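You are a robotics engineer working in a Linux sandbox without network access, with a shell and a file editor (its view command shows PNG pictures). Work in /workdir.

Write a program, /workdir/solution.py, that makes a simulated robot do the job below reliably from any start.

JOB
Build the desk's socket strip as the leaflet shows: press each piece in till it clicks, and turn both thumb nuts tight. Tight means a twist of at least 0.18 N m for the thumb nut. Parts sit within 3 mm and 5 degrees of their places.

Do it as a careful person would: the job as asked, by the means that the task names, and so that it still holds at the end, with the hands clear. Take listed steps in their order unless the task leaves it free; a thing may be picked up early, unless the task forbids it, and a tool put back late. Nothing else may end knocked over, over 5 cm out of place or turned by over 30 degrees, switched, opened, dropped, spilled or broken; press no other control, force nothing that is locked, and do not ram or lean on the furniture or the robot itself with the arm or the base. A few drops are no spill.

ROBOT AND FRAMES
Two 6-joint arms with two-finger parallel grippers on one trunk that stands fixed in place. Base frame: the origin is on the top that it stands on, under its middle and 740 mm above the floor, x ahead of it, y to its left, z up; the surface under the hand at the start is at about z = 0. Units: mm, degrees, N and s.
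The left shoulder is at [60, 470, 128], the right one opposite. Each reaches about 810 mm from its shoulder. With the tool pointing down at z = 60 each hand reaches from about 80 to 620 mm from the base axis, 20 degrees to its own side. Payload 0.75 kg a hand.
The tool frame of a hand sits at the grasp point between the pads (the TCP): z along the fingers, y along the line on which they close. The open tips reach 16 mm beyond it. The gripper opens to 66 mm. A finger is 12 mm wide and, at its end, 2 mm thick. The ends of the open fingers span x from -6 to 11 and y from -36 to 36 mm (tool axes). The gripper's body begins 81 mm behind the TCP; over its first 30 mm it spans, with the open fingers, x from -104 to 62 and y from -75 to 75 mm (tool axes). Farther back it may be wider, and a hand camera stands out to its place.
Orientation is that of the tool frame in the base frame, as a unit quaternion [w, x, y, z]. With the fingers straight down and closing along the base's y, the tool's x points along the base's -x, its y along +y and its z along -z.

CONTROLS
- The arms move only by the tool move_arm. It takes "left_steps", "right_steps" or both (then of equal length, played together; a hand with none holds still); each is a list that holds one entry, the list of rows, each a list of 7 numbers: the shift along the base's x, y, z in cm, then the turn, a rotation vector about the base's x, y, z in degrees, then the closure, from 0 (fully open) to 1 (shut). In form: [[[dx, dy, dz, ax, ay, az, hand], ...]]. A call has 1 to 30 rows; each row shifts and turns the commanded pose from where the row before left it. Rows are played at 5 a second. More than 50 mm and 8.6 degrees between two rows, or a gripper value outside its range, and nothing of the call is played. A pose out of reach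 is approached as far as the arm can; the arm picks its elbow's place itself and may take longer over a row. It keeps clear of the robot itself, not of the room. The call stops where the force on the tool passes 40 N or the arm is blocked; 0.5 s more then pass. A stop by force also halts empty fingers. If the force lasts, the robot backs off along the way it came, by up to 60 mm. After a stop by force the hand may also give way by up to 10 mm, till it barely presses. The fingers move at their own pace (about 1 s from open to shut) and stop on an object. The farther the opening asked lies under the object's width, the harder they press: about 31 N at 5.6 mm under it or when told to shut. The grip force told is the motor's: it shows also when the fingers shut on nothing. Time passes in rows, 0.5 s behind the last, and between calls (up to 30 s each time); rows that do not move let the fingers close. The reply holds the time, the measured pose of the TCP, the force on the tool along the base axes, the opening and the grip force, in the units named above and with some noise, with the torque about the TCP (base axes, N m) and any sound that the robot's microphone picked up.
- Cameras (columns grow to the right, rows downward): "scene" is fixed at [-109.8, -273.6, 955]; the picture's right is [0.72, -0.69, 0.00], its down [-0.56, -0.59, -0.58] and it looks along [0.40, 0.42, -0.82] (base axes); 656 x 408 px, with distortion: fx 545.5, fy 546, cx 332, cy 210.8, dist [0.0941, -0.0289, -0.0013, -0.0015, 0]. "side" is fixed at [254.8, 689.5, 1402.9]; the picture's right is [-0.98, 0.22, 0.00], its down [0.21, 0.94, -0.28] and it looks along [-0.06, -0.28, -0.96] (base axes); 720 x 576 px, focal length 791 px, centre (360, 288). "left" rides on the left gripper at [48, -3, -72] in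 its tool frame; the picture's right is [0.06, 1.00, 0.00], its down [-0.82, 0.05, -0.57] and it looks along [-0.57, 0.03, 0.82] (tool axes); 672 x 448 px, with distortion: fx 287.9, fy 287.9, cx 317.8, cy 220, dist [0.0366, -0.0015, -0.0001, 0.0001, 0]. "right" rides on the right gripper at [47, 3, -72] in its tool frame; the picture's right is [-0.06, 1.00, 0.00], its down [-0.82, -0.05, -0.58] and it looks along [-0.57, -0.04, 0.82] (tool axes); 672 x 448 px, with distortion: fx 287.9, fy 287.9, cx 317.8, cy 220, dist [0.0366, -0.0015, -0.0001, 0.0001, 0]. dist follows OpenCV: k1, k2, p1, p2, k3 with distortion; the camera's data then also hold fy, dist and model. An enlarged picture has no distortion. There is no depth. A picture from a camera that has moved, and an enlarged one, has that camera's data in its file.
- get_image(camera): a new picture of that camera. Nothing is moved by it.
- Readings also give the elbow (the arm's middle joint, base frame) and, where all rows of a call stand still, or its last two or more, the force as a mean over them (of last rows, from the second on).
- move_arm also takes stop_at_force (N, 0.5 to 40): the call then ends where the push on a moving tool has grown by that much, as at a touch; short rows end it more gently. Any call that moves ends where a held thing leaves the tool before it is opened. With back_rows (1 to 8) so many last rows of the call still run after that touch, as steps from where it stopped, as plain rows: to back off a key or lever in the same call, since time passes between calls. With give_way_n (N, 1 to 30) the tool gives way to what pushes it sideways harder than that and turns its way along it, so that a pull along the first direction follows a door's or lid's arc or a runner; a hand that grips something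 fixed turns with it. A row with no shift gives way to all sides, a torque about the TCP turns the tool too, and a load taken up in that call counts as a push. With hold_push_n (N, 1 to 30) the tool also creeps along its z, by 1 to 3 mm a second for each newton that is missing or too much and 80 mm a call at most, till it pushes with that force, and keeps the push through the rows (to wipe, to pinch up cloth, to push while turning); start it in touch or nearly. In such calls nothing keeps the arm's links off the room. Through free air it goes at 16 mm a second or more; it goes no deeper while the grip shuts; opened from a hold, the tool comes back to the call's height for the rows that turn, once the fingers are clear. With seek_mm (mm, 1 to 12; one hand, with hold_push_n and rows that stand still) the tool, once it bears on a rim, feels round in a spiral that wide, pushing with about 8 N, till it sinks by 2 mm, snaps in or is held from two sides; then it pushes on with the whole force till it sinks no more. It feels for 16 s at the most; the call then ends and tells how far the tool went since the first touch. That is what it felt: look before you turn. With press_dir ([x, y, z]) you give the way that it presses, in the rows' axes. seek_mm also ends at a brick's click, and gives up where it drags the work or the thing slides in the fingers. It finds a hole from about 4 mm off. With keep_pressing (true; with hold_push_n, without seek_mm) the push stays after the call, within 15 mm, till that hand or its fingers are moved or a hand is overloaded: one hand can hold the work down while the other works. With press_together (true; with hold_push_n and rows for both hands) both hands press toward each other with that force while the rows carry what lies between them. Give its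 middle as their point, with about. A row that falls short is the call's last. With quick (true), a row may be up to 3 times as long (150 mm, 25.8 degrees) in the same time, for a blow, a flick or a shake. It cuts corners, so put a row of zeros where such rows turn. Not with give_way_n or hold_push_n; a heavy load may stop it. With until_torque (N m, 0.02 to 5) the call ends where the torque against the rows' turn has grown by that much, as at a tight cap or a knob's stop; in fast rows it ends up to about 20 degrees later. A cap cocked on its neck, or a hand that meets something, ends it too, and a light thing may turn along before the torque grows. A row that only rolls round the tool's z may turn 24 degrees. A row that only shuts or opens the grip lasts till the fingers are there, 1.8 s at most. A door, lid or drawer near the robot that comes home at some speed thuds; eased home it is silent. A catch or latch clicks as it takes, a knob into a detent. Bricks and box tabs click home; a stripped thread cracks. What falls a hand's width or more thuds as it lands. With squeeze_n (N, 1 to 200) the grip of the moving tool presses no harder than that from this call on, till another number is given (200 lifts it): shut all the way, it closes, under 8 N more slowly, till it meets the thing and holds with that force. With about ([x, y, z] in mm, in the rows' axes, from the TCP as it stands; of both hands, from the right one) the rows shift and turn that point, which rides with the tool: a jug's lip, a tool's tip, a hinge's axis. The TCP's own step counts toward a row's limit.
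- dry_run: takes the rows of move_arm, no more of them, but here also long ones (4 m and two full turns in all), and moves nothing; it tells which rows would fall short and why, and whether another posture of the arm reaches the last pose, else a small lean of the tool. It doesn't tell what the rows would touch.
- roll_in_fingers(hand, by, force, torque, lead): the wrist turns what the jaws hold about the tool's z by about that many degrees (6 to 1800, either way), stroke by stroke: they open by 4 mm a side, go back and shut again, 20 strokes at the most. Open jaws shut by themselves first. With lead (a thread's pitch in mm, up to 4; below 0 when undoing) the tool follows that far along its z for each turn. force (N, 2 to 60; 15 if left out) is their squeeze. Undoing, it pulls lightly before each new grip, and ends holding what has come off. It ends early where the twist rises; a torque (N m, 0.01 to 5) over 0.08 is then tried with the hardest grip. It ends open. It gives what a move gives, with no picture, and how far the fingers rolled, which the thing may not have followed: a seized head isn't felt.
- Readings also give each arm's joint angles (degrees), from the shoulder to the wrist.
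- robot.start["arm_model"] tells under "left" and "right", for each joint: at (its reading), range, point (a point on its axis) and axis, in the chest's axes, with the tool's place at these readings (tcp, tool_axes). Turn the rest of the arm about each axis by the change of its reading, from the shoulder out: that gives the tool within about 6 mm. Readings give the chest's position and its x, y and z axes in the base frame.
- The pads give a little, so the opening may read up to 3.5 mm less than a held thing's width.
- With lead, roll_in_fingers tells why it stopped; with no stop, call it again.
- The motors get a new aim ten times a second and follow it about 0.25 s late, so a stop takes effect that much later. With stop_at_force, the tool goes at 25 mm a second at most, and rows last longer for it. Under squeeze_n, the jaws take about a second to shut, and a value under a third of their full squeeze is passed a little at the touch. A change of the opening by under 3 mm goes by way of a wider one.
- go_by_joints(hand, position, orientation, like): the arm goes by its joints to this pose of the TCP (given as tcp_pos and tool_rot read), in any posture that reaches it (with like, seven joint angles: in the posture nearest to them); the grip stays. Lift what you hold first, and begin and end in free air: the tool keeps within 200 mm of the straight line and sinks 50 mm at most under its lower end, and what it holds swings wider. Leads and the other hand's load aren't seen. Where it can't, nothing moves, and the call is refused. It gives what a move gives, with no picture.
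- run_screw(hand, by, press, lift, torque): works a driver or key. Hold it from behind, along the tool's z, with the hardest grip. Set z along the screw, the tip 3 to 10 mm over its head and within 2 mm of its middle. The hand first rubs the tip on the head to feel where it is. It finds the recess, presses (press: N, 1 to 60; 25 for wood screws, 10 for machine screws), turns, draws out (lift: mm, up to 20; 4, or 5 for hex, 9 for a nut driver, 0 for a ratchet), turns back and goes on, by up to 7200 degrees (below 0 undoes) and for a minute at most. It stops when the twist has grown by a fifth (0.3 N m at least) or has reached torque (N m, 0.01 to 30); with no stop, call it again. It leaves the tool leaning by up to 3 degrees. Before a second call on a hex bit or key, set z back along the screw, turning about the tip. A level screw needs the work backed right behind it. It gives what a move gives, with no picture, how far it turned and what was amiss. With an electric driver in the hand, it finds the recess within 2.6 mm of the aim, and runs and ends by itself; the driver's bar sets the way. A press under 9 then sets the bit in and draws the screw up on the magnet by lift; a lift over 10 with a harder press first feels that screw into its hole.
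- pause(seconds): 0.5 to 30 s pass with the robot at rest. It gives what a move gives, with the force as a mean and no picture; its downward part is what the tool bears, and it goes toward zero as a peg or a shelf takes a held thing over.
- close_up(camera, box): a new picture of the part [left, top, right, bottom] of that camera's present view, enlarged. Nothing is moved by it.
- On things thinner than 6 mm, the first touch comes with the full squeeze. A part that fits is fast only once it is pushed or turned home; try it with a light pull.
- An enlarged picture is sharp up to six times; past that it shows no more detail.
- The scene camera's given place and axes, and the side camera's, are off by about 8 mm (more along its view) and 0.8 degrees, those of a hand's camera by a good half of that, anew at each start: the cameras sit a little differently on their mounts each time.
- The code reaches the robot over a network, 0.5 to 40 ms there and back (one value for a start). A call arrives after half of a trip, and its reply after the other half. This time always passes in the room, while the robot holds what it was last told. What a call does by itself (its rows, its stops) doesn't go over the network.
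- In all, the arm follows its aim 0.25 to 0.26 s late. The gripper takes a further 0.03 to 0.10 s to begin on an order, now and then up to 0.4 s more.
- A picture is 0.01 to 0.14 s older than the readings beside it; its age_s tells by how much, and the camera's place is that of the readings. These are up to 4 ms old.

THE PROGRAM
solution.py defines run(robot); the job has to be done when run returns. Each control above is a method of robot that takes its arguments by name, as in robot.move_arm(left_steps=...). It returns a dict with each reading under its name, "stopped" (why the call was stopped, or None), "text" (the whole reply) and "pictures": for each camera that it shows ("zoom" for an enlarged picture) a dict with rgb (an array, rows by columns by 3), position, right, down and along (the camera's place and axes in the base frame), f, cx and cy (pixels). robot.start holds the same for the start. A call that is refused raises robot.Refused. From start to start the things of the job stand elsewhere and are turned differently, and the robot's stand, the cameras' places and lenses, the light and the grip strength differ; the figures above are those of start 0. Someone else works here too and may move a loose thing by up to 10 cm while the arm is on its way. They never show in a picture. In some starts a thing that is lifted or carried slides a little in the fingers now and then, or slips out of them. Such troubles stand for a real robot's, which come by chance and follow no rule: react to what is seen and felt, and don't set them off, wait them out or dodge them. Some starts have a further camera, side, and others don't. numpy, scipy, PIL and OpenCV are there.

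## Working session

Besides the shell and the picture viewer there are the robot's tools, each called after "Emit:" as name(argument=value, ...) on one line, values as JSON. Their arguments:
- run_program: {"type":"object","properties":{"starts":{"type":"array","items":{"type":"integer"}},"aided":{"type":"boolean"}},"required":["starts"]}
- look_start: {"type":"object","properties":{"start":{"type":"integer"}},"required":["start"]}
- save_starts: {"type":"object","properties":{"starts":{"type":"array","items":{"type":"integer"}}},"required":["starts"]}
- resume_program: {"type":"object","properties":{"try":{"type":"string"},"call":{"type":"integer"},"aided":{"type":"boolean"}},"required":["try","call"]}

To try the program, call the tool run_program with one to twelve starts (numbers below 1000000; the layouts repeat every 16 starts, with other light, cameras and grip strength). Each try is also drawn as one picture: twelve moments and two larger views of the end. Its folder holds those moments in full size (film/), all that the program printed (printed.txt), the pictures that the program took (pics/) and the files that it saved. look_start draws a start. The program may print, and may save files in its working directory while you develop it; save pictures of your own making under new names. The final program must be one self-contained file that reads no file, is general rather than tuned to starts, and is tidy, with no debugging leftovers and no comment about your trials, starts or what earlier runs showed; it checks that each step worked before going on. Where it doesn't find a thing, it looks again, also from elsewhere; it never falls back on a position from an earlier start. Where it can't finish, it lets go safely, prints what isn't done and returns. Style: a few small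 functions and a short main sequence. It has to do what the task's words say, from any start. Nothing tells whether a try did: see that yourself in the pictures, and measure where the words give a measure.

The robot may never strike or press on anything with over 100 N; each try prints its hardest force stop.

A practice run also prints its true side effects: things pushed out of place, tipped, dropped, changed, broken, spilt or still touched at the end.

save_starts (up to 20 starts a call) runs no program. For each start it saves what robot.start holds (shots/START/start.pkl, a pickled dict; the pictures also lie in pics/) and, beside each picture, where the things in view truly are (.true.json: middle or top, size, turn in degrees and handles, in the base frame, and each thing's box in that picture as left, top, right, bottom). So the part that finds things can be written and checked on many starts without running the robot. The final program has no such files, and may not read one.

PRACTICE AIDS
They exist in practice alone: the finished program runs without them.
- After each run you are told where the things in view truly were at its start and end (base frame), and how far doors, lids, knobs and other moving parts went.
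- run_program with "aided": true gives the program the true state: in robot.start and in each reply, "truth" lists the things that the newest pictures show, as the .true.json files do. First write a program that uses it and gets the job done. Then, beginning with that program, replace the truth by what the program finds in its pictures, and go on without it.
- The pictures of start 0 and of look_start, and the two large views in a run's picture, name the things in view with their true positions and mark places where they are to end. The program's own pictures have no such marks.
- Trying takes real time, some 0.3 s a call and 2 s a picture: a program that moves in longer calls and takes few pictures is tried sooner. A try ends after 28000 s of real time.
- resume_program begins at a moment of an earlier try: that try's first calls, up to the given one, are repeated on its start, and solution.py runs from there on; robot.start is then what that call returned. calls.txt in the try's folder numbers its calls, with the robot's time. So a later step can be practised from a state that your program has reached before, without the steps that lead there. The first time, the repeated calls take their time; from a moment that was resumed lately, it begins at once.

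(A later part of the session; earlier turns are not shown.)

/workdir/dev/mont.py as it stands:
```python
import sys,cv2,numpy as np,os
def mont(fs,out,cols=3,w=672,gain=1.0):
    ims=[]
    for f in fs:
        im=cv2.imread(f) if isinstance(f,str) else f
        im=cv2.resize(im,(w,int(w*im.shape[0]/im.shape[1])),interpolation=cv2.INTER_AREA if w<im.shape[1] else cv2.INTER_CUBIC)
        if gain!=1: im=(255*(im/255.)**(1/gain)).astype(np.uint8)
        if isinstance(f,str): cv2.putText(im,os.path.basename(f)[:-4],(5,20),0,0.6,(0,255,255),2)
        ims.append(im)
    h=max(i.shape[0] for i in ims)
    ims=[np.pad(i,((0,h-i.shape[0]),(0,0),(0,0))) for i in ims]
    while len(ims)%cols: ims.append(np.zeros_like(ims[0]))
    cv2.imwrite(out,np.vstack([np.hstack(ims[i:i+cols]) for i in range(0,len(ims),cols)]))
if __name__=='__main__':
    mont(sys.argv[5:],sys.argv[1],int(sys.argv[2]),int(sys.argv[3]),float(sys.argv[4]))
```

```bash
cd /workdir; cat src/b_parts.py
```

```text
# ---------------------------------------------------------------- what things look like

# Ranges of brightness, red against green and yellow against blue, as logs relative to the table.
COLOURS = {
    "black": ((-1.9, -0.6), (-0.10, 0.03), (-0.24, -0.02)),
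    "slate": ((-1.7, -0.4), (-0.12, -0.02), (-0.28, -0.10)),
    "grey": ((-1.0, -0.05), (-0.10, -0.03), (-0.22, -0.09)),
    "white": ((-0.45, 0.6), (-0.07, -0.02), (-0.16, -0.04)),
    "red": ((-1.4, -0.2), (0.70, 1.30), (0.25, 0.62)),
    "green": ((-1.4, -0.2), (-1.00, -0.30), (-0.05, 0.25)),
    "blue": ((-1.5, -0.2), (-0.90, -0.30), (-1.40, -0.65)),
    "yellow": ((-1.3, 0.1), (0.05, 0.30), (0.75, 1.90)),
    "orange": ((-1.1, 0.0), (0.42, 1.00), (0.58, 1.40)),
    "wood": ((-0.8, 0.2), (0.14, 0.40), (0.25, 0.65)),
}
PITCH, STUD = 49, 168
PAD = np.array([4.0, 0.0, 11.0])  # the middle of the pads in the tool frame


def module(colour, *marks):
    shape = Shape(2.5).prism(rect(45, 45), -17, 17, colour)
    for outline in marks:
        shape.mark(outline, 17)
    return shape


def charger(colour, height):
    top = height / 2
    shape = Shape(2).prism(rect(32, 19), 21.5 - top, top - 2.5, colour, 2.5).mark(rect(12, 5), top)
    for x in (-9.5, 9.5):
        shape.prism(rect(0.4, 0.4, x), 2 - top, 19 - top, radius=1.8)
    return shape


def trough_shape():
    shape = Shape(4).prism(rect(370, 58), -10, 10, "slate")
    for pocket in range(6):
        shape.mark(rect(47.3, 47.3, (pocket - 2.5) * PITCH), 10)
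    for x in (-STUD, STUD):
        shape.prism(rect(0.4, 0.4, x), 10, 40, radius=2.3)
    return shape


def frame_shape():
    shape = Shape(4).rim(rect(370, 58), -8, 8, "white")
    for side in (-1, 1):
        shape.block(rect(39, 58, side * 165.5), -8, 8).block(rect(292, 5.75, 0, side * 26.125), -8, 8)
        shape.mark(rect(292, 46.5), 8 * side, UP * side).mark(ring(7.5, side * STUD), 8)
        shape.paint(level(ring(26, side * 165), 8), "white")
        shape.paint(between([-146, side * 26, 8], [146, side * 26, 8], 12), "white")
    return shape


def block_shape():
    return Shape(4).prism(rect(215, 36), -12, 12, "wood")


@lru_cache(None)
def fingers(gap):
    """The two fingers in the tool frame."""
    shape = Shape(2)
    for side in (-1, 1):
        def section(back):
            width = [-0.7 - 0.44 * back, 9.3 + 0.2 * back]
            depth = [gap / 2 + 0.14 * back, gap / 2 + 1.5 + 0.44 * back]
            return np.array([[x, side * y, 16 - back] for x in width for y in depth])

        tip, root = section(0), section(55)
        shape.solid(np.r_[tip, root, root - 25 * UP])
        facing = [np.array([1, 0, -1])] * 2
        shape.line(tip[0], tip[2], facing).line(tip[2], tip[3], facing)
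        shape.line(tip[0], root[0], facing).line(tip[3], section(35)[3], facing)
    return shape


@lru_cache(None)
def hand_balls(gap):
    """Balls (x, y, z, radius) in the tool frame that cover the gripper: the body's first, then the fingers'."""
    balls = [(0, y, -100, 26) for y in range(-54, 55, 18)] + [(0, 0, z, 34) for z in (-135, -165, -200)]
    balls += [(52, 0, -84, 17), (40, 0, -108, 20), (-50, 0, -120, 26), (-86, -8, -118, 30), (-86, 8, -118, 30)]
    for back in (0, 3, 7, 12, 18, 25, 34, 44, 55, 68):
        wide = min(back, 55)
        for x in np.linspace(-0.7 - 0.44 * wide, 9.3 + 0.2 * wide, 4 + back // 16):
            for y in (gap / 2 + 0.14 * wide, gap / 2 + 1.5 + 0.44 * wide):
                balls += [(x, y, 16 - back, 0.04 * back), (x, -y, 16 - back, 0.04 * back)]
    return np.array(balls)


def furniture_shape():
    """Room to keep out of, from the middle of the wooden block: the leaflets, the spray kit, the wall."""
    shape = Shape().block(rect(280, 80, -10, -220), -12, 58).block(rect(290, 440, -35, -482), -12, 130)
    for right, left in ((38, 462), (-850, -425)):
        shape.solid(np.array([[x, y, z] for y in (right, left) for x, z in ((153, -12), (328, 258), (345, -12))]))
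    return shape.block(rect(100, 2000, 490), -12, 900)


def unknown_room():
    """Where anything may stand, as long as the table has not been looked at."""
    shape = Shape().block(rect(800, 1400, 350), 0, 150)
    return shape.solid(np.array([[x, y, z] for y in (-900, 700) for x, z in ((450, 0), (640, 290), (900, 290), (900, 0))]))


def robot_shape():
    shape = Shape().block(ring(104), 0, 32).block(ring(68), 0, 90)
    shape.solid(np.r_[level(ring(46), 85), level(ring(46, -150), 585)])
    for y in (-470, 470):
        shape.block(ring(200, 60, y), 0, 24).block(ring(130, 60, y), 0, 175)
    return shape


class Thing:
    """Something on the table. Its frame lies in its middle, with x along the trough once it is fitted."""

    def __init__(self, name, shape, colour, turns=2):
        self.name, self.shape, self.colour = name, shape, colour
        self.turns = turns  # how many turns about z leave it as it is
        self.rests = [np.eye(4)]  # how it can lie on the table, the usual way first
        self.pose, self.missing, self.sightings = None, True, 0

    def lying(self, rest, x=0, y=0):
        return shift(x, y, -apply(rest, self.shape.corners)[:, 2].min()) @ rest


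class Part(Thing):
    """A piece to be fitted at `seats` in the trough's frame, which it meets `entry` mm higher up."""

    def __init__(self, name, shape, colour, seats, entry, widths, holds, push, turns=2):
        super().__init__(name, shape, colour, turns)
        self.seats, self.entry, self.push = seats, entry, push
        self.rests += [turn("x", 90), turn("x", 180)] + [turn("y", 90)] * (turns == 2)
        across = [(angle, widths[angle // 90 % len(widths)]) for angle in range(0, 360, 90 if turns == 2 else 30)]
        grips = [(angle, width, rank, lean) for angle, width in across if width < 60
                 for rank in range(len(holds)) for lean in range(0, 360, 10)]
        self.grasps = np.array([shift(z=holds[rank]) @ turn("z", angle) @ turn("y", lean) @ pose(place=-PAD)
                                for angle, _, rank, lean in grips])
        self.widths, self.ranks = np.array(grips)[:, 1:3].T


def job_parts():
    """The pieces in the leaflet's order."""
    def pocket(number, z, x=0):
        return shift((number - 2.5) * PITCH + x, 0, z)

    holes = ring(7.7, -9.5), ring(7.7, 9.5)
    modules = [("black switch", module("black").prism(rect(16, 28), 17, 21, "orange")),
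               ("grey fuse", module("grey", ring(13))),
               ("white socket", module("white", *holes)),
               ("red socket", module("red", *holes)),
               ("green charging", module("green", rect(15, 7, 0, -9.25), rect(15, 7, 0, 9.25))),
               ("blue network", module("blue", rect(17, 19, -11), rect(17, 19, 11)))]
    parts = [Part(name + " module", shape, name.split()[0], [pocket(number, 11)], 16, [45], (8, 2), 25)
             for number, (name, shape) in enumerate(modules)]
    parts.append(Part("face frame", frame_shape(), "white", [shift(z=18)], 32, [58, 370], (1,), 25))
    nut = Shape(2).prism(ring(25.4, corners=20), -6, 8, "black").block(ring(14), -8, -6).mark(ring(7), 8)
    studs = [shift(x, 0, 34) for x in (-STUD, STUD)]
    parts += [Part("thumb nut", nut, "black", studs, 16, [26], (0,), 8, turns=12) for _ in studs]
    insert = Shape(1.5).prism(rect(15, 17), -15, 15, "yellow").mark(rect(9.3, 12.4), 15)
    ports = [pocket(5, 27, x) for x in (-11, 11)]
    parts += [Part("yellow network insert", insert, "yellow", ports, 16, [17, 15], (11,), 20) for _ in ports]
    carrier = Shape(1.5).prism(ring(15.6), 0, 15, "orange").prism(ring(10), -15, 0).mark(ring(2, corners=6), 15)
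    parts.append(Part("orange fuse carrier", carrier, "orange", [pocket(1, 28)], 15, [16], (9,), 20, turns=12))
    for number, colour, height in ((2, "white", 56), (3, "black", 66)):
        parts.append(Part(colour + " charger", charger(colour, height), colour, [pocket(number, 9 + height / 2)],
                          19, [24, 37], (height / 2 - 11, 9), 25))
        parts[-1].rests = [turn("x", 90), turn("y", 90), turn("x", 180)]
    return parts
```

```bash
cd /workdir; cat src/c_vis.py
```

```text
# ---------------------------------------------------------------- fitting shapes to a picture

class View:
    """An undistorted picture, the camera's pose, and the (shape, pose) pairs that may hide things."""

    def __init__(self, picture, camera, blockers=()):
        self.camera, self.blockers = camera, blockers
        self.focal, self.centre = picture["f"], np.array([picture["cx"], picture["cy"]]) - 0.5
        self.size = np.array(picture["rgb"].shape[1::-1])
        logs = np.log(cv2.GaussianBlur(picture["rgb"].astype(np.float32), (0, 0), 0.7) + 8)
        self.tone = cv2.transform(logs, np.float32([[1 / 3, 1 / 3, 1 / 3], [1, -1, 0], [0.5, 0.5, -1]]))

    def project(self, points):
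        local = (points - self.camera[:3, 3]) @ self.camera[:3, :3]
        return local[..., :2] / np.maximum(local[..., 2:], 1) * self.focal + self.centre

    def pixel(self, points):
        """How many mm a pixel spans at these points."""
        return np.maximum((points - self.camera[:3, 3]) @ self.camera[:3, 2], 1) / self.focal

    def onto(self, points, z):
        """Where the rays through these points meet the level z, as x and y."""
        eye = self.camera[:3, 3]
        return eye[:2] + (points - eye)[:, :2] * (eye[2] - z) / np.maximum(eye[2] - points[:, 2:], 10)

    def read(self, pixels):
        pixels = np.atleast_2d(pixels[..., 0]).astype(np.float32), np.atleast_2d(pixels[..., 1]).astype(np.float32)
        return cv2.remap(self.tone, *pixels, cv2.INTER_LINEAR, borderMode=cv2.BORDER_REPLICATE)

    def sees(self, points):
        pixels, eye = self.project(points), self.camera[:3, 3]
        seen = ((pixels > 4) & (pixels < self.size - 5)).all(1)
        for shape, at in self.blockers:
            rays, middle = unit(points - eye), at[:3, 3] - eye
            near = seen & (middle @ middle - (rays @ middle) ** 2 < shape.radius ** 2)
            if near.any():
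                seen[near] = ~shape.hides(apply(inv(at), points[near]), apply(inv(at), eye)[0])
        return seen

    def motion(self, points, about):
        """How the points' pixels move with each number of a step of the thing at `about`."""
        slopes = (self.project(points) - self.centre) / self.focal
        axes = self.camera[:3, :3].T
        shifts = (axes[:2] - slopes[..., None] * axes[2]) / self.pixel(points)[:, None, None]
        return np.concatenate([shifts, np.radians(np.cross((points - about[:3, 3])[:, None], shifts))], 2)


def likeness(tone, colour):
    """From 0 to 1, how well tones relative to the table's suit a colour."""
    low, high = np.float32(COLOURS[colour]).T
    softness = np.float32([0.15, 0.012, 0.02]) + np.float32([0, 0.1, 0.1]) * np.minimum(abs(low), abs(high))
    outside = np.maximum(np.maximum(low - tone, tone - high), 0) / softness
    return np.exp(-0.5 * np.einsum("...i,...i", outside, outside))


def edges_seen(view, shape, at):
    """The visible edge points of a shape and their directions, both in its own frame, and their share."""
    eye = apply(inv(at), view.camera[:3, 3])[0]
    edges = shape.edges
    first, second = (((eye - edges[:, :3]) * edges[:, k:k + 3]).sum(1) > 0 for k in (6, 9))
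    edges = edges[np.where(edges[:, 12] > 0, first != second, first | second)]
    outward = unit(np.cross(edges[:, 3:6], eye - edges[:, :3]))
    outward *= np.sign((outward * (edges[:, 6:9] + edges[:, 9:12])).sum(1))[:, None]
    points = edges[:, :3] + outward * edges[:, 12:]
    seen = view.sees(apply(at, points))
    share = seen.mean()
    seen[seen] = ~shape.hides(points[seen], eye)
    return points[seen], edges[seen, 3:6], share


def skin_seen(view, shape, at):
    skin = shape.skin[view.sees(apply(at, shape.skin[:, :3]))]
    skin = skin[~shape.hides(skin[:, :3], apply(inv(at), view.camera[:3, 3])[0])]
    return view.project(apply(at, skin[:, :3])), skin[:, 3].astype(int)


def edge_normals(view, points, directions, at):
    pixels = view.project(apply(at, points))
    along = unit(view.project(apply(at, points + 0.1 * directions)) - pixels)
    return pixels, np.c_[-along[:, 1], along[:, 0]]


def edge_maps(tone):
    """For eight directions across an edge, how much each pixel stands out as lying on such an edge."""
    dx, dy = cv2.Sobel(tone, -1, 1, 0, scale=1 / 8), cv2.Sobel(tone, -1, 0, 1, scale=1 / 8)
    xx, xy, yy = (np.einsum("ijk,ijk->ij", a, b) for a, b in ((dx, dx), (dx, dy), (dy, dy)))
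    total = xx + yy + 1e-9
    strength = total / (total + 0.035 ** 2)
    maps = []
    for angle in np.arange(8) * np.pi / 8:
        c, s = np.float32([np.cos(angle), np.sin(angle)])
        edge = strength * ((c * c * xx + 2 * c * s * xy + s * s * yy) / total) ** 4
        maps.append(cv2.GaussianBlur(edge, (0, 0), 0.8) - 0.7 * cv2.GaussianBlur(edge, (0, 0), 3.5))
    return maps


def sweep(view, shape, guesses, doubt, cell):
    """Slides each guess across the picture. Gives (merit, guess, best place for it), best first."""
    drawn = [(at, *edges_seen(view, shape, at)[:2]) for at in guesses]
    drawn = [(at, points, *edge_normals(view, points, ways, at)) for at, points, ways in drawn if len(points) > 9]
    if not drawn:
        return []
    middle = apply(drawn[0][0], drawn[0][1].mean(0))
    scale = min(1.0, view.pixel(middle)[0] / cell)
    motion = view.motion(middle, drawn[0][0])[0]
    reach = int(np.clip(2.5 * scale * np.linalg.eigvalsh(motion @ doubt @ motion.T)[-1] ** 0.5, 3, 45))
    tone = cv2.resize(view.tone, None, fx=scale, fy=scale, interpolation=cv2.INTER_AREA)
    tone = cv2.copyMakeBorder(tone, *[reach + 8] * 4, cv2.BORDER_REPLICATE)
    covered = np.concatenate([item[2] for item in drawn]) * scale
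    corner, end = covered.min(0).astype(int), covered.max(0).astype(int) + 2 * reach + 17
    tone = tone[corner[1]:end[1], corner[0]:end[0]]
    used = np.unique(shape.skin[:, 3]).astype(int)
    maps = np.array(edge_maps(tone) + [likeness(tone, list(COLOURS)[index]) for index in used])
    windows = np.lib.stride_tricks.sliding_window_view(maps, (2 * reach + 1,) * 2, (1, 2))

    def total(pixels, layers, most):
        every = len(pixels) // most + 1
        spots = np.rint((pixels[::every] + 0.5) * scale + 7.5 - corner).astype(int)
        spots = spots.clip(0, np.array(windows.shape[2:0:-1]) - 1)
        return windows[layers[::every], spots[:, 1], spots[:, 0]].sum(0) / max(len(spots), 1)

    results = []
    for at, points, pixels, normals in drawn:
        merit = total(pixels, np.rint(np.arctan2(normals[:, 1], normals[:, 0]) * 8 / np.pi).astype(int) % 8, 250)
        spots, colours = skin_seen(view, shape, at)
        merit = merit * (len(points) / len(drawn[0][1])) ** 0.5 + 0.2 * total(spots, 8 + used.searchsorted(colours), 40)
        anchor, moved = points.mean(0), at
        aim = view.project(apply(at, anchor))[0] + (np.array(cv2.minMaxLoc(merit)[3]) - reach) / scale
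        for _ in range(2):
            motion = view.motion(apply(moved, anchor), moved)[0]
            miss = aim - view.project(apply(moved, anchor))[0]
            moved = nudge(moved, doubt @ motion.T @ np.linalg.solve(motion @ doubt @ motion.T, miss))
        results.append((merit.max(), at, moved))
    return sorted(results, key=lambda result: -result[0])


def crossings(view, pixels, normals, reach):
    """Sharp steps of tone across each edge point: how far off they lie, and how clear they are."""
    across = pixels[:, None] + np.arange(-reach - 5, reach + 6)[:, None] * normals[:, None]
    along = normals[:, None, ::-1] * [1.5, -1.5]
    profile = view.read(across) + view.read(across + along) + view.read(across - along)
    slope = norm(profile[:, 2:] - profile[:, :-2], axis=2) / 6
    before, peak, after = slope[:, 3:-5], slope[:, 4:-4], slope[:, 5:-3]
    sharp = np.maximum(peak - 0.8 * np.minimum(slope[:, :-8], slope[:, 8:]), 0)
    offsets = np.arange(-reach, reach + 1) + 0.5 * (before - after) / np.minimum(before - 2 * peak + after, -1e-9)
    return offsets, np.where((peak >= before) & (peak > after), sharp / (sharp + 0.015), 0) ** 2


class Fit:
    """A shape drawn onto the edges of a picture, starting at `start`, for a prior (guess, doubt)."""

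    def __init__(self, view, shape, guess, doubt, start, cell):
        self.guess, self.doubt, self.pose = guess, doubt, start
        self.score, self.colour, self.merit = 0, 0, -np.inf
        for coarseness in (1, 0.7, 0.45, 0.3, 0.15, 0, 0):
            if coarseness in (1, 0.3):
                points, directions, self.share = edges_seen(view, shape, self.pose)
            if len(points) < 10:
                return
            pixels, normals = edge_normals(view, points, directions, self.pose)
            pixel = view.pixel(apply(self.pose, points))
            width = np.maximum(0.8, np.maximum(0.2, 1.3 * coarseness * np.maximum(cell, pixel)) / pixel)
            offsets, clear = crossings(view, pixels, normals, min(30, int(2.5 * width.max()) + 1))
            motion = np.einsum("ni,nij->nj", normals, view.motion(apply(self.pose, points), self.pose))
            step, strain = np.zeros(6), inv(doubt) @ step_to(self.pose, guess)
            for _ in range(3):
                votes = clear * np.exp(-0.5 * ((offsets - (motion @ step)[:, None]) / width[:, None]) ** 2)
                pull = motion / ((votes.sum(1) + 0.1) * width ** 2 * (1 + len(points) / 100))[:, None]
                self.weight = pull.T @ (motion * votes.sum(1)[:, None])
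                step = np.linalg.solve(self.weight + inv(doubt), pull.T @ (votes * offsets).sum(1) - strain)
            self.pose = nudge(self.pose, step)
        spots, colours = skin_seen(view, shape, self.pose)
        suits = [likeness(view.read(spots[colours == k])[0], list(COLOURS)[k]) for k in set(colours)]
        self.colour = np.concatenate(suits).mean() if suits else 1
        self.score = np.minimum(1.4 * votes.max(1), 1).mean()
        self.merit = (self.score + 0.4 * self.colour - 0.65) * len(points) ** 0.5


def locate(view, shape, guesses, doubt, tries=3):
    """The best fit of a shape near any of the guesses, or None if the view shows none of them."""
    cell = min(3.0, shape.radius / 22)
    starts = []
    for _, guess, moved in sweep(view, shape, guesses, doubt, cell):
        if len(starts) < tries and all(abs(apply(moved, shape.corners) - apply(other, shape.corners)).max() > 3 * cell
                                       for _, other in starts):
            starts.append((guess, moved))
    fits = [Fit(view, shape, guess, doubt, moved, cell) for guess, moved in starts]
    return max(fits, key=lambda fit: fit.merit, default=None)
```

```bash
cd /workdir; cat src/d_arm.py; cat src/e_scene.py; cat src/f_plan.py
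```

```text
# ---------------------------------------------------------------- the arms

class Trouble(Exception):
    """A step did not go as planned."""


class Arm:
    """One arm. `joints` are as the motors tell them; tool poses are the true ones, as far as known."""

    LIMITS = np.array([[-150, -80, 10, -165, 16, -168], [150, 78, 160, 165, 120, 168]])
    # What the readings may be off by: per joint, per joint and load, and from posture to posture.
    DOUBT = spread(1.5, 1.5, 1.5, 3, 3, 2, 0.01, 1, 2, 2, 2, 0.01, 1.2, 1.2, 1.2, 0.5, 0.5, 0.3)

    def __init__(self, robot, side):
        self.robot, self.side = robot, side
        model = robot.start["arm_model"][side]
        points = np.array([model["point"][1], model["point"][3], model["point"][5], model["tcp"]])
        self.shoulder = points[0] + robot.start["chest position"]
        self.links = norm(np.diff(points, axis=0), axis=1)
        self.errors, self.play = np.zeros(18), np.zeros(6)
        self.closure, self.held, self.grasp = 0.0, None, None
        self.mount, self.table_tone = np.eye(4), None
        self.take(robot.start)
        self.last_look = self.joints
        self.lens = View(robot.start["pictures"][side], self.camera_in_tool(robot.start["pictures"][side]))

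    def chain(self, joints):
        """The frames of the six joints; the last one is the tool's."""
        frames = [pose(place=self.shoulder)]
        lengths = 0, 0, self.links[0], self.links[1], 0, self.links[2]
        for axis, length, angle in zip("zyyzyz", lengths, np.moveaxis(joints, -1, 0)):
            frames.append(frames[-1] @ shift(z=length) @ turn(axis, angle))
        return frames[1:]

    def solve(self, tool):
        """The joint angles for a tool pose, or for an array of them."""
        upper, fore, hand = self.links
        x, y, z = np.moveaxis(tool[..., :3, 3] - hand * tool[..., :3, 2] - self.shoulder, -1, 0)
        elbow = np.arccos(np.clip((x * x + y * y + z * z - upper ** 2 - fore ** 2) / (2 * upper * fore), -1, 1))
        lean = np.arctan2(np.hypot(x, y), z) - np.arctan2(fore * np.sin(elbow), upper + fore * np.cos(elbow))
        base = np.arctan2(y, x)
        rest = turn("y", -np.degrees(lean + elbow)) @ turn("z", -np.degrees(base)) @ tool
        wrist = (np.arctan2(rest[..., 1, 2], rest[..., 0, 2]), np.radians(tilt(rest)),
                 np.arctan2(rest[..., 2, 1], -rest[..., 2, 0]))
        return np.degrees(np.stack([base, lean, elbow, *wrist], -1))

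    def effects(self, joints):
        """How each of the errors moves the tool in this posture."""
        frames = np.array(self.chain(joints))
        axes, origins = frames[range(6), :3, [2, 1, 1, 2, 1, 2]], frames[:, :3, 3]
        moves = np.c_[np.radians(np.cross(axes, origins[5] - origins)), axes].T
        loads = np.cross(axes, apply(frames[5], [0, 0, -120]) - origins)[:, 2] / 300
        return np.c_[moves, moves * loads, np.eye(6)]

    def tool_at(self, joints):
        return nudge(self.chain(joints)[5], self.effects(joints) @ self.errors)

    def joints_for(self, tool):
        joints = self.solve(tool)
        for _ in range(3):
            joints = self.solve(nudge(tool, -self.effects(joints) @ self.errors))
        return joints

    @property
    def tool(self):
        return self.tool_at(self.joints)

    def take(self, reply):
        """Takes in the readings of a reply."""
        w, x, y, z = reply[self.side + "_tool_rot"]
        self.reading = pose(Rotation.from_quat([x, y, z, w]).as_matrix(), reply[self.side + "_tcp_pos"])
        self.joints, self.gap = self.solve(self.reading), reply[self.side + "_finger_gap"]
        return reply

    def camera_in_tool(self, picture):
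        axes = Rotation.from_matrix(np.c_[picture["right"], picture["down"], picture["along"]]).as_matrix()
        return self.mount @ inv(self.reading) @ pose(axes, picture["position"])

    def photograph(self, points=None):
        """A picture enlarged on these points of the tool frame, and the camera's pose in that frame."""
        corner, size = np.zeros(2), self.lens.size
        if points is not None:
            pixels = self.lens.project(points).clip(0, size)
            size = size * np.clip((np.ptp(pixels, axis=0) / size).max(), 0.2, 1)
            corner = ((pixels.min(0) + pixels.max(0) - size) / 2).clip(0, self.lens.size - size)
        reply = self.robot.close_up(camera=self.side, box=[int(n) for n in (*corner, *(corner + size))])
        return reply["pictures"]["zoom"], self.camera_in_tool(reply["pictures"]["zoom"])

    def find_mount(self):
        """Works out from the open fingers in the picture where the camera really sits."""
        view = View(*self.photograph())
        guesses = [pose(place=view.camera[:3, 2] * depth) for depth in range(-15, 16, 3)]
        fit = locate(view, fingers(66), guesses, spread(6, 6, 6, 0.2, 0.2, 0.2))
        if fit and fit.score > 0.8:
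            self.mount, self.lens.camera = inv(fit.pose), inv(fit.pose) @ self.lens.camera
        return bool(fit and fit.score > 0.8)

    def send(self, steps, **options):
        rows = [[*(step[:3] / 10).tolist(), *step[3:].tolist(), self.closure] for step in steps]
        return self.take(self.robot.move_arm(**{self.side + "_steps": [rows]}, **options))

    def aim(self, joints):
        """The pose to ask for, so that the joints come to rest at these angles despite their friction."""
        out = 0.0028 * norm(self.chain(joints)[4][:2, 3] - self.shoulder[:2])
        return self.chain(joints + self.play * [0.15, out, 0.28, 0.28, 0.2, 0.15] - [0, out, 0, 0, 0, 0])[5]

    def follow(self, path, **options):
        """Moves through a list of postures, one a row. Raises Trouble if the arm is stopped."""
        steps, last, aim = [], self.joints, self.aim(self.joints)
        for joints in path:
            self.play = np.clip(self.play + (joints - last) / 0.02, -1, 1)
            last, before, aim = joints, aim, self.aim(joints)
            step = step_to(aim, before)
            pieces = int(max(norm(step[:3]) / 49, norm(step[3:]) / 8.5)) + 1
            steps += [step / pieces] * pieces
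        steps.append(np.zeros(6))
        for first in range(0, len(steps), 30):
            reply = self.send(steps[first:first + 30], **options)
            if reply["stopped"]:
                self.play = np.zeros(6)
                raise Trouble(f"the {self.side} arm was stopped: {reply['stopped']}")

    def glide(self, *goals, pace=12, **options):
        """Moves the tool in straight lines, `pace` mm a row."""
        path, start = [], self.tool
        for goal in goals:
            step = step_to(goal, start)
            count = int(max(norm(step[:3]) / pace, norm(step[3:]) / 5)) + 1
            path += [self.joints_for(nudge(start, step * (k + 1) / count)) for k in range(count)]
            start = goal
        if (abs(np.diff([self.joints] + path, axis=0)) > 40).any():
            raise Trouble(f"the {self.side} wrist cannot follow")
        self.follow(path, **options)

    def grip(self, gap):
        self.closure = float(np.clip(1 - gap / 66, 0, 1))
        self.send([np.zeros(6)] * 2)

    def ease(self, tools):
        """How awkward tool poses are for this arm; infinite where it cannot take them."""
        joints = self.solve(tools) - self.errors[:6]
        margin = np.minimum(joints - self.LIMITS[0], self.LIMITS[1] - joints)
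        body = hand_balls(66)[:15]
        lowest = (tools[..., 2, :3] @ body[:, :3].T + tools[..., 2, 3:] - body[:, 3]).min(-1)
        cost = 3 * np.exp(-abs(margin) / 10).sum(-1) + ((180 - tilt(tools)) / 25) ** 2 + 6 * np.exp(-abs(lowest) / 8)
        return np.where((margin.min(-1) > 0) & (lowest > 4), cost, np.inf)


# ---------------------------------------------------------------- where everything is

FLAT = spread(30, 30, 0.2, 0.1, 0.1, 20)  # the doubt about a thing newly seen on the table
STIRRED = spread(4, 4, 0, 0, 0, 3)  # how far a thing may have gone since it was last seen
TABLE = np.stack(np.meshgrid(np.arange(0, 720, 3.0), np.arange(-360, 660, 3.0)), -1)


def convincing(fit):
    return fit is not None and fit.score > 0.45 and fit.colour > 0.45 and fit.score + 0.4 * fit.colour > 0.8


class Scene:
    """The things and both arms' errors, kept together in one Kalman filter that the pictures feed."""

    def __init__(self, robot):
        self.arms = [Arm(robot, "left"), Arm(robot, "right")]
        self.trough, self.block = Thing("trough", trough_shape(), "slate"), Thing("block", block_shape(), "wood")
        self.parts = job_parts()
        self.things = [self.block, self.trough] + self.parts
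        self.fixtures = [(robot_shape(), np.eye(4))]
        self.unknown = [(unknown_room(), np.eye(4))]
        self.slots = {arm: slice(18 * k, 18 * k + 18) for k, arm in enumerate(self.arms)}
        self.slots.update({thing: slice(36 + 6 * k, 42 + 6 * k) for k, thing in enumerate(self.things)})
        self.doubt = np.zeros((36 + 6 * len(self.things),) * 2)
        for arm in self.arms:
            self.doubt[self.slots[arm], self.slots[arm]] = Arm.DOUBT

    def obstacles(self, *but):
        return self.fixtures + [(thing.shape, thing.pose) for thing in self.things
                                if thing.pose is not None and thing not in but]

    def put(self, thing, at, doubt=FLAT):
        """Starts anew with where a thing is."""
        slot = self.slots[thing]
        self.doubt[slot], self.doubt[:, slot] = 0, 0
        self.doubt[slot, slot], thing.pose, thing.missing = doubt, at, False

    def snap(self, arm, points=None):
        """A view from the arm's camera, enlarged on the given points."""
        view = View(*arm.photograph(None if points is None else apply(inv(arm.tool), points)))
        view.arm, view.joints, view.in_tool = arm, arm.joints, view.camera
        view.riders = [(fingers(round(arm.gap) - 1), np.eye(4))]
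        if arm.table_tone is None:
            self.face(view, None)
            grid = level(TABLE[::5, ::5].reshape(-1, 2), 0)
            arm.table_tone = np.median(view.read(view.project(grid[view.sees(grid)]))[0], axis=0)
        view.tone -= arm.table_tone
        return view

    def face(self, view, thing):
        """Brings the view's camera up to date, and lists what may hide the thing from it."""
        arm = view.arm
        if arm.last_look is not view.joints:
            kept = np.ones(len(self.doubt))
            slack = np.arange(12, 18) + self.slots[arm].start
            kept[slack] = np.exp(-0.05 - norm(view.joints - arm.last_look) / 40)
            self.doubt *= np.outer(kept, kept)
            self.doubt[slack, slack] += (1 - kept[slack] ** 2) * np.diag(Arm.DOUBT)[12:]
            arm.errors[12:] *= kept[slack]
            arm.last_look = view.joints
        view.tool = arm.tool_at(view.joints)
        view.camera = view.tool @ view.in_tool
        view.blockers = self.obstacles(thing) + [(shape, view.tool @ at) for shape, at in view.riders]

    def relation(self, view, place, thing=None):
        """How the filter's numbers move a thing at this place, as the view's camera sees it."""
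        carry = np.eye(6)
        carry[:3, 3:] = np.radians(np.cross(np.eye(3), place - view.tool[:3, 3])).T
        relation = np.zeros((6, len(self.doubt)))
        relation[:, self.slots[view.arm]] = -carry @ view.arm.effects(view.joints)
        if thing:
            relation[:, self.slots[thing]] = np.eye(6)
        return relation

    def learn(self, view, thing, fit):
        """Takes in a fit. One that disagrees with the filter means that the thing has moved."""
        slot, relation = self.slots[thing], self.relation(view, thing.pose[:3, 3], thing)
        seen = step_to(fit.pose, thing.pose)
        evidence = (fit.weight + inv(fit.doubt)) @ seen
        for moved in (0.003, 1):
            self.doubt[slot, slot] += moved * STIRRED
            prior = relation @ self.doubt @ relation.T
            posterior = inv(fit.weight + inv(prior))
            if evidence @ (seen - posterior @ evidence) < 12:
                break
        gain = self.doubt @ relation.T @ inv(prior)
        change = gain @ posterior @ evidence
        self.doubt -= gain @ (prior - posterior) @ gain.T
        self.doubt = (self.doubt + self.doubt.T) / 2
        for each in self.arms:
            each.errors += change[self.slots[each]]
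        for each in self.things:
            if each.pose is not None:
                each.pose = nudge(each.pose, change[self.slots[each]])
        thing.sightings += 1

    def track(self, view, thing):
        """Looks for a thing where it was. Tells whether it is there, or None if the view cannot show it."""
        self.face(view, thing)
        points, _, share = edges_seen(view, thing.shape, thing.pose)
        if share < (0.12 if thing.shape.radius > 100 else 0.6) or view.pixel(apply(thing.pose, points)).mean() > 1.8:
            return None
        relation = self.relation(view, thing.pose[:3, 3], thing)
        doubt = relation @ self.doubt @ relation.T + STIRRED
        span = min(2 * doubt[5, 5] ** 0.5, 12) * (thing.turns <= 2)
        angles = np.linspace(-span, span, 2 * int(span * thing.shape.radius / 300) + 1 + 2 * (span > 0))
        if thing.turns <= 2 and thing.shape.radius < 100:
            angles = np.r_[angles, 90, [180, 270] * (int(tilt(thing.pose)) in range(45, 135))]
        guesses = [nudge(thing.pose, [0, 0, 0, 0, 0, angle]) for angle in sorted(angles, key=abs)]
        fit = locate(view, thing.shape, guesses, doubt)
        if not convincing(fit):
            thing.missing = thing.missing or bool(share > 0.8)
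            return False
        if norm(step_to(fit.guess, thing.pose)) > 45:
            self.put(thing, fit.guess)
        thing.missing = False
        self.learn(view, thing, fit)
        return True

    def likely_places(self, view, thing):
        """Places and turns where the view has a patch of the thing's colour and size, best first."""
        size = np.ptp(apply(thing.rests[0], thing.shape.corners), axis=0)
        grid = level(TABLE.reshape(-1, 2), min(size[2] / 2, 15))
        pixels = view.project(grid).reshape(TABLE.shape)
        suits = likeness(view.read(pixels), thing.colour) * ((pixels > 0) & (pixels < view.size)).all(2)
        for shape, at in view.blockers:
            for corners in shape.pieces:
                outline = view.onto(apply(at, corners), grid[0, 2])
                cv2.fillConvexPoly(suits, cv2.convexHull(np.int32((outline - TABLE[0, 0]) / 3)), 0)
        half = int(norm(size[:2]) / 6) + 6
        offsets = np.stack(np.meshgrid(*[3.0 * np.arange(-half, half + 1)] * 2), -1)
        best, turns = np.zeros_like(suits), np.zeros_like(suits)
        for angle in range(0, 180, 4 if size[0] > 100 else 180):
            beyond = (abs(offsets @ turn("z", angle)[:2, :2]) - size[:2] / 2).max(2)
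            inside, around = beyond < 0, (beyond > 6) & (beyond < 15)
            response = cv2.filter2D(suits, -1, inside / inside.sum() - 0.8 * around / around.sum())
            turns[response > best], best = angle, np.maximum(best, response)
        for _ in range(3):
            _, value, _, (column, row) = cv2.minMaxLoc(best)
            if value > 0.2:
                yield (*TABLE[row, column], turns[row, column])
            cv2.circle(best, (column, row), half, 0, -1)

    def search(self, view, thing, tumbled=False):
        """Looks all over the view for a thing, and tells whether it was found."""
        self.face(view, thing)
        found = []
        for x, y, angle in self.likely_places(view, thing):
            relation = self.relation(view, np.array([x, y, 0]))
            doubt = relation @ self.doubt @ relation.T + spread(7, 7, 0.2, 0.1, 0.1, 5)
            for rest in thing.rests if tumbled else thing.rests[:1]:
                angles = np.arange(0, 360 / (1 if 45 < tilt(rest) < 135 else thing.turns), 7.5)
                if thing.shape.radius > 100:
                    angles = angle + np.arange(-4, 5, 2)
                fit = locate(view, thing.shape, shift(x, y) @ turn("z", angles) @ thing.lying(rest), doubt)
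                if convincing(fit) and fit.share > 0.55:
                    found.append((fit, doubt))
        if found:
            fit, doubt = max(found, key=lambda item: item[0].merit)
            self.put(thing, fit.guess)
            thing.sightings = 0
            self.learn(view, thing, fit)
        return bool(found)

    def scan(self, view):
        """Checks every thing in a view, and looks there for those that are missing."""
        for thing in self.things:
            if thing.pose is not None:
                self.track(view, thing)
            if thing.missing and thing is not view.arm.held:
                self.search(view, thing)


# ---------------------------------------------------------------- moving without touching anything

def room(scene, arm, tools, gap, ignoring=(), load=None):
    """For each tool pose, how far the hand, the forearm and the points `load` stay from everything else."""
    balls = hand_balls(round(gap))
    if load is not None:
        balls = np.r_[balls, level(load, 0)]
    frames = arm.chain(arm.solve(tools))
    elbow, wrist = frames[2][:, None, :3, 3], frames[4][:, None, :3, 3]
    forearm = wrist + np.linspace(0.2, 1, 7)[:, None] * (elbow - wrist)
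    points = np.concatenate([apply(tools, balls[:, :3]), forearm], 1)
    radii = np.r_[balls[:, 3], [32] * 7] + np.zeros(points.shape[:2])
    free = np.minimum(points[..., 2] - radii, 40)
    for shape, at in scene.obstacles(*ignoring) + scene.unknown:
        corners = apply(at, shape.corners)
        reach = radii[..., None] + 40
        near = ((points > corners.min(0) - reach) & (points < corners.max(0) + reach)).all(2)
        if near.any():
            free[near] = np.minimum(free[near], shape.distance(apply(inv(at), points[near])) - radii[near])
    jutting = [0, 6, 10, 13, 14]
    own = norm(points[:, jutting, None] - forearm[:, None], axis=3) - radii[:, jutting, None] - 25
    return np.minimum(free.min(1), own.min((1, 2)))


def load_points(part, grasp):
    """Points on a held part's edges, in the tool frame."""
    return apply(inv(grasp), np.r_[part.shape.corners, part.shape.edges[::4, :3]])


def raised(arm, tool, height, pull):
    """The posture with the tool lifted to a height, and drawn toward the shoulder as far as that needs."""
    inward = unit((arm.shoulder - tool[:3, 3]) * [1, 1, 0])
    for extra in range(0, 200, 20):
        joints = arm.joints_for(pose(place=inward * (pull + extra) + UP * max(height - tool[2, 3], 0)) @ tool)
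        if joints[2] > 12:
            break
    return np.clip(joints, arm.LIMITS[0] - 4, arm.LIMITS[1] + 4)


def sweep_through(arm, stops):
    """Postures, one a row, that ease from each stop to the next."""
    path = []
    for start, end in zip(stops, stops[1:]):
        step = step_to(arm.chain(end)[5], arm.chain(start)[5])
        count = 1.4 * max(norm(step[:3]) / 38, norm(step[3:]) / 7.5, abs(end - start).max() / 9)
        if count > 0.05:
            shares = (1 - np.cos(np.linspace(0, np.pi, int(count) + 3)[1:])) / 2
            path += list(start + shares[:, None] * (end - start))
    return np.array(path or stops[-1:])


def travel(scene, arm, goal):
    """Takes the tool to a pose in free air, on the lowest way that keeps clear of everything."""
    load = load_points(arm.held, arm.grasp) if arm.held else None
    start, end, best = arm.tool, arm.joints_for(goal), (-np.inf, None)
    for height, pull in [(0, 0)] + [(height, pull) for pull in (0, 80) for height in (90, 120, 160, 220, 300)]:
        stops = [arm.joints, raised(arm, start, height, pull), raised(arm, goal, height, pull), end]
        path = sweep_through(arm, stops if height else stops[::3])
        checked = np.linspace(np.r_[[arm.joints], path[:-1]], path, 2, endpoint=False, axis=1).reshape(-1, 6)
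        tools = np.array([arm.tool_at(joints) for joints in [*checked, end]])
        free = room(scene, arm, tools, arm.gap, [arm.held], load)
        need = [free[k] + 0.15 * norm(tools[:, :3, 3] - tools[k, :3, 3], axis=1) - 2 for k in (0, -1)]
        spare = (free - np.minimum(np.minimum(*need), 18)).min()
        best = max(best, (spare, path), key=lambda option: option[0])
        if spare >= 0:
            break
    if best[0] < -8:
        raise Trouble(f"there is no clear way for the {arm.side} hand")
    arm.follow(best[1])


def park(scene, arm):
    """Takes the arm out of the way, over to its own side."""
    goal = pose(place=arm.shoulder + [250, 0, 130]) @ turn("y", 180)
    if norm(goal[:3, 3] - arm.tool[:3, 3]) > 40:
        travel(scene, arm, goal)


def take_turn(scene, arm):
    for other in scene.arms:
        if other is not arm:
            park(scene, other)


def view_from(scene, arm, target, eyes, wide=None):
    """A whole picture of the target from the first of these places that the camera can get to, or None.

    If `wide` is given, the picture's long side is laid along that direction where possible.
    """
    ray = pose(place=arm.lens.camera[:3, 3]) @ turn("y", -18)
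    for eye in eyes:
        x, y, z = unit(np.subtract(target, eye))
        aimed = pose(place=eye) @ turn("z", np.degrees(np.arctan2(y, x))) @ turn("y", np.degrees(np.arccos(z)))
        tools = aimed @ turn("z", np.arange(0, 360, 15)) @ inv(ray)
        cost = arm.ease(tools) + abs(arm.solve(tools) - arm.joints).max(1) / 40
        cost += 0 if wide is None else 12 * (1 - (tools[:, :3, 1] @ wide) ** 2)
        cost[room(scene, arm, tools, 66) < 20] = np.inf
        if np.isfinite(cost.min()):
            take_turn(scene, arm)
            travel(scene, arm, tools[cost.argmin()])
            return scene.snap(arm)
    return None
```

```bash
cd /workdir; cat dev/dbg.py dev/p1.py dev/load.py dev/sim0.py
```

```text
# ---- development only
import pickle, time, traceback, sys
np.set_printoptions(suppress=True, linewidth=200, precision=2)
cv2.setNumThreads(1)
LOG = open('log.txt', 'w')
def log(*a): print(*a, file=LOG, flush=True)
class Recorder:
    def __init__(s, robot):
        s.robot, s.start, s.Refused, s.n, s.t = robot, robot.start, robot.Refused, 0, 0
        s.f = open('calls.pkl', 'wb'); pickle.dump({k: v for k, v in robot.start.items()}, s.f); s.truth = robot.start.get('truth')
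    def __getattr__(s, name):
        def call(**kw):
            r = getattr(s.robot, name)(**kw); s.n += 1; s.t = r.get('t', s.t); s.truth = r.get('truth') or s.truth
            slim = dict(r); slim['pictures'] = {k: {**p, 'rgb': cv2.imencode('.png', p['rgb'])[1]} for k, p in r.get('pictures', {}).items()}
            pickle.dump((name, kw, slim), s.f); s.f.flush(); s.last = r
            return r
        return call
def run(robot):
    robot = Recorder(robot); scene = Scene(robot); t0 = time.time()
    for arm in scene.arms: log(arm.find_mount(), arm.mount[:3, 3])
    for arm, ys in zip(scene.arms[::-1], ((-110,), (130, 420))):
        for k, y in enumerate(ys):
            for x in (310, 130, 520) if k == 0 else (520, 310, 130):
                eyes = [(np.clip(x, 190, 400) + dx, y + dy, z) for z in (420, 380, 340) for dx in (0, 40, -40) for dy in (0, 60 * np.sign(arm.shoulder[1]))]
                v = view_from(scene, arm, (x, y, 0), eyes, np.array([0, 1, 0]))
                log(arm.side, x, y, v is not None, arm.tool[:3, 3], arm.joints, robot.t)
        v = view_from(scene, arm, (300, 0 if arm.side == 'right' else 250, 0), [(300, dy + arm.shoulder[1] / 2, z) for z in (380, 340) for dy in (0, 50, -50)], np.array([1, 0, 0]))
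        log(arm.side, v is not None, arm.tool[:3, 3], arm.joints, robot.t)
    print(robot.t, time.time() - t0, time.process_time())
import os; os.environ.setdefault('OMP_NUM_THREADS','1'); os.environ.setdefault('OPENBLAS_NUM_THREADS','1')
import glob,sys,pickle,time,json; sys.path.insert(0,'/workdir/dev')
for f in sorted(glob.glob('/workdir/src/[a-y]_*.py')): exec(compile(open(f).read(),f,'exec'))
from mont import mont
np.set_printoptions(suppress=True,linewidth=200,precision=2)
cv2.setNumThreads(1)
def truth(st):
    T={}
    for f in glob.glob(f'/workdir/shots/{st}/pics/*.true.json'):
        for t in json.load(open(f))['things']: T[(t['name'],tuple(t['centre']))]=t
    return list(T.values())
def draw(view,rgb,items,gain=1.4,im=None,col=(255,0,255)):
    if im is None: im=(255*(rgb[:,:,::-1]/255.)**(1/gain)).astype(np.uint8).copy()
    for sh,T in items:
        for u in view.project(apply(T,edges_seen(view,sh,T)[0])): cv2.circle(im,tuple((u*16).astype(int)),9,col,-1,cv2.LINE_AA,4)
    return im
def versus(thing,tr):
    c=[t for t in tr if thing.name in t['name']]
    if thing.pose is None or not c: return None
    t=min(c,key=lambda t:norm(thing.pose[:3,3]-t['centre'])); d=thing.pose[:3,3]-t['centre']; d[2]+=16*(thing.name=='trough')+2*('switch' in thing.name)
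    return np.r_[d,(np.degrees(np.arctan2(thing.pose[1,0],thing.pose[0,0]))-t['yaw']+90)%180-90 if thing.turns<3 else 0]
def calls(folder):
    f=open(f'/workdir/runs/{folder}/calls.pkl','rb'); start=pickle.load(f); L=[]
    while True:
        try: L.append(pickle.load(f))
        except Exception: return start,L
def unpack(r):
    r=dict(r); r['pictures']={k:{**p,'rgb':cv2.imdecode(p['rgb'],1)} for k,p in r['pictures'].items()}; return r
class Shown:
    def close_up(s,camera,box): return s.reply
def survey_views(folder):
    rb=Shown(); rb.start,L=calls(folder); sc=Scene(rb); V=[]; n=0
    for name,kw,r in L:
        if name=='move_arm': sc.arms['right_steps' in kw].take(r)
        else:
            arm=sc.arms[kw['camera']=='right']; rb.reply=unpack(r); n+=1
            if n<3: arm.find_mount()
            else: V.append(sc.snap(arm)); V[-1].rgb=rb.reply['pictures']['zoom']['rgb']
    return sc,V
def true_pose(thing,t):
    c=np.array(t['centre'],float); c[2]-=16*(thing.name=='trough')+2*('switch' in thing.name)
    return shift(*c)@turn('z',t['yaw'])@thing.rests[0]
STARTS=[0,2,3,5,6,7,8,10,12,13]
# a kinematic stand-in to catch coding errors in the planner
from load import *
class Fake:
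    Refused=RuntimeError
    def __init__(s,st):
        s.start=pickle.load(open(f'/workdir/shots/{st}/start.pkl','rb')); s.r=dict(s.start); s.t=0
    def close_up(s,camera,box):
        p=dict(s.start['pictures'][camera]); from kin0 import toolT
        u,_,vt=np.linalg.svd(np.c_[p['right'],p['down'],p['along']]); C=toolT(s.r,camera)@inv(toolT(s.start,camera))@pose(u@vt,p['position'])
        p.update(position=C[:3,3],right=C[:3,0],down=C[:3,1],along=C[:3,2]); return {'pictures':{'zoom':p}}
    def move_arm(s,**kw):
        from kin0 import toolT
        for h in ('left','right'):
            if h+'_steps' in kw:
                T=toolT(s.r,h); assert len(kw[h+'_steps'][0])<=30
                for row in kw[h+'_steps'][0]: T=nudge(T,np.r_[np.array(row[:3])*10,row[3:6]]); s.t+=.2
                q=Rotation.from_matrix(T[:3,:3]).as_quat(); s.r[h+'_tool_rot']=[q[3],*q[:3]]; s.r[h+'_tcp_pos']=T[:3,3]
        s.r['t']=s.t; s.r['pictures']={}; return s.r
os.chdir('/tmp'); exec(open('/workdir/dev/dbg.py').read()); exec(open('/workdir/dev/p1.py').read())
run(Fake(int(sys.argv[1]))); print(open('/tmp/log.txt').read())
```

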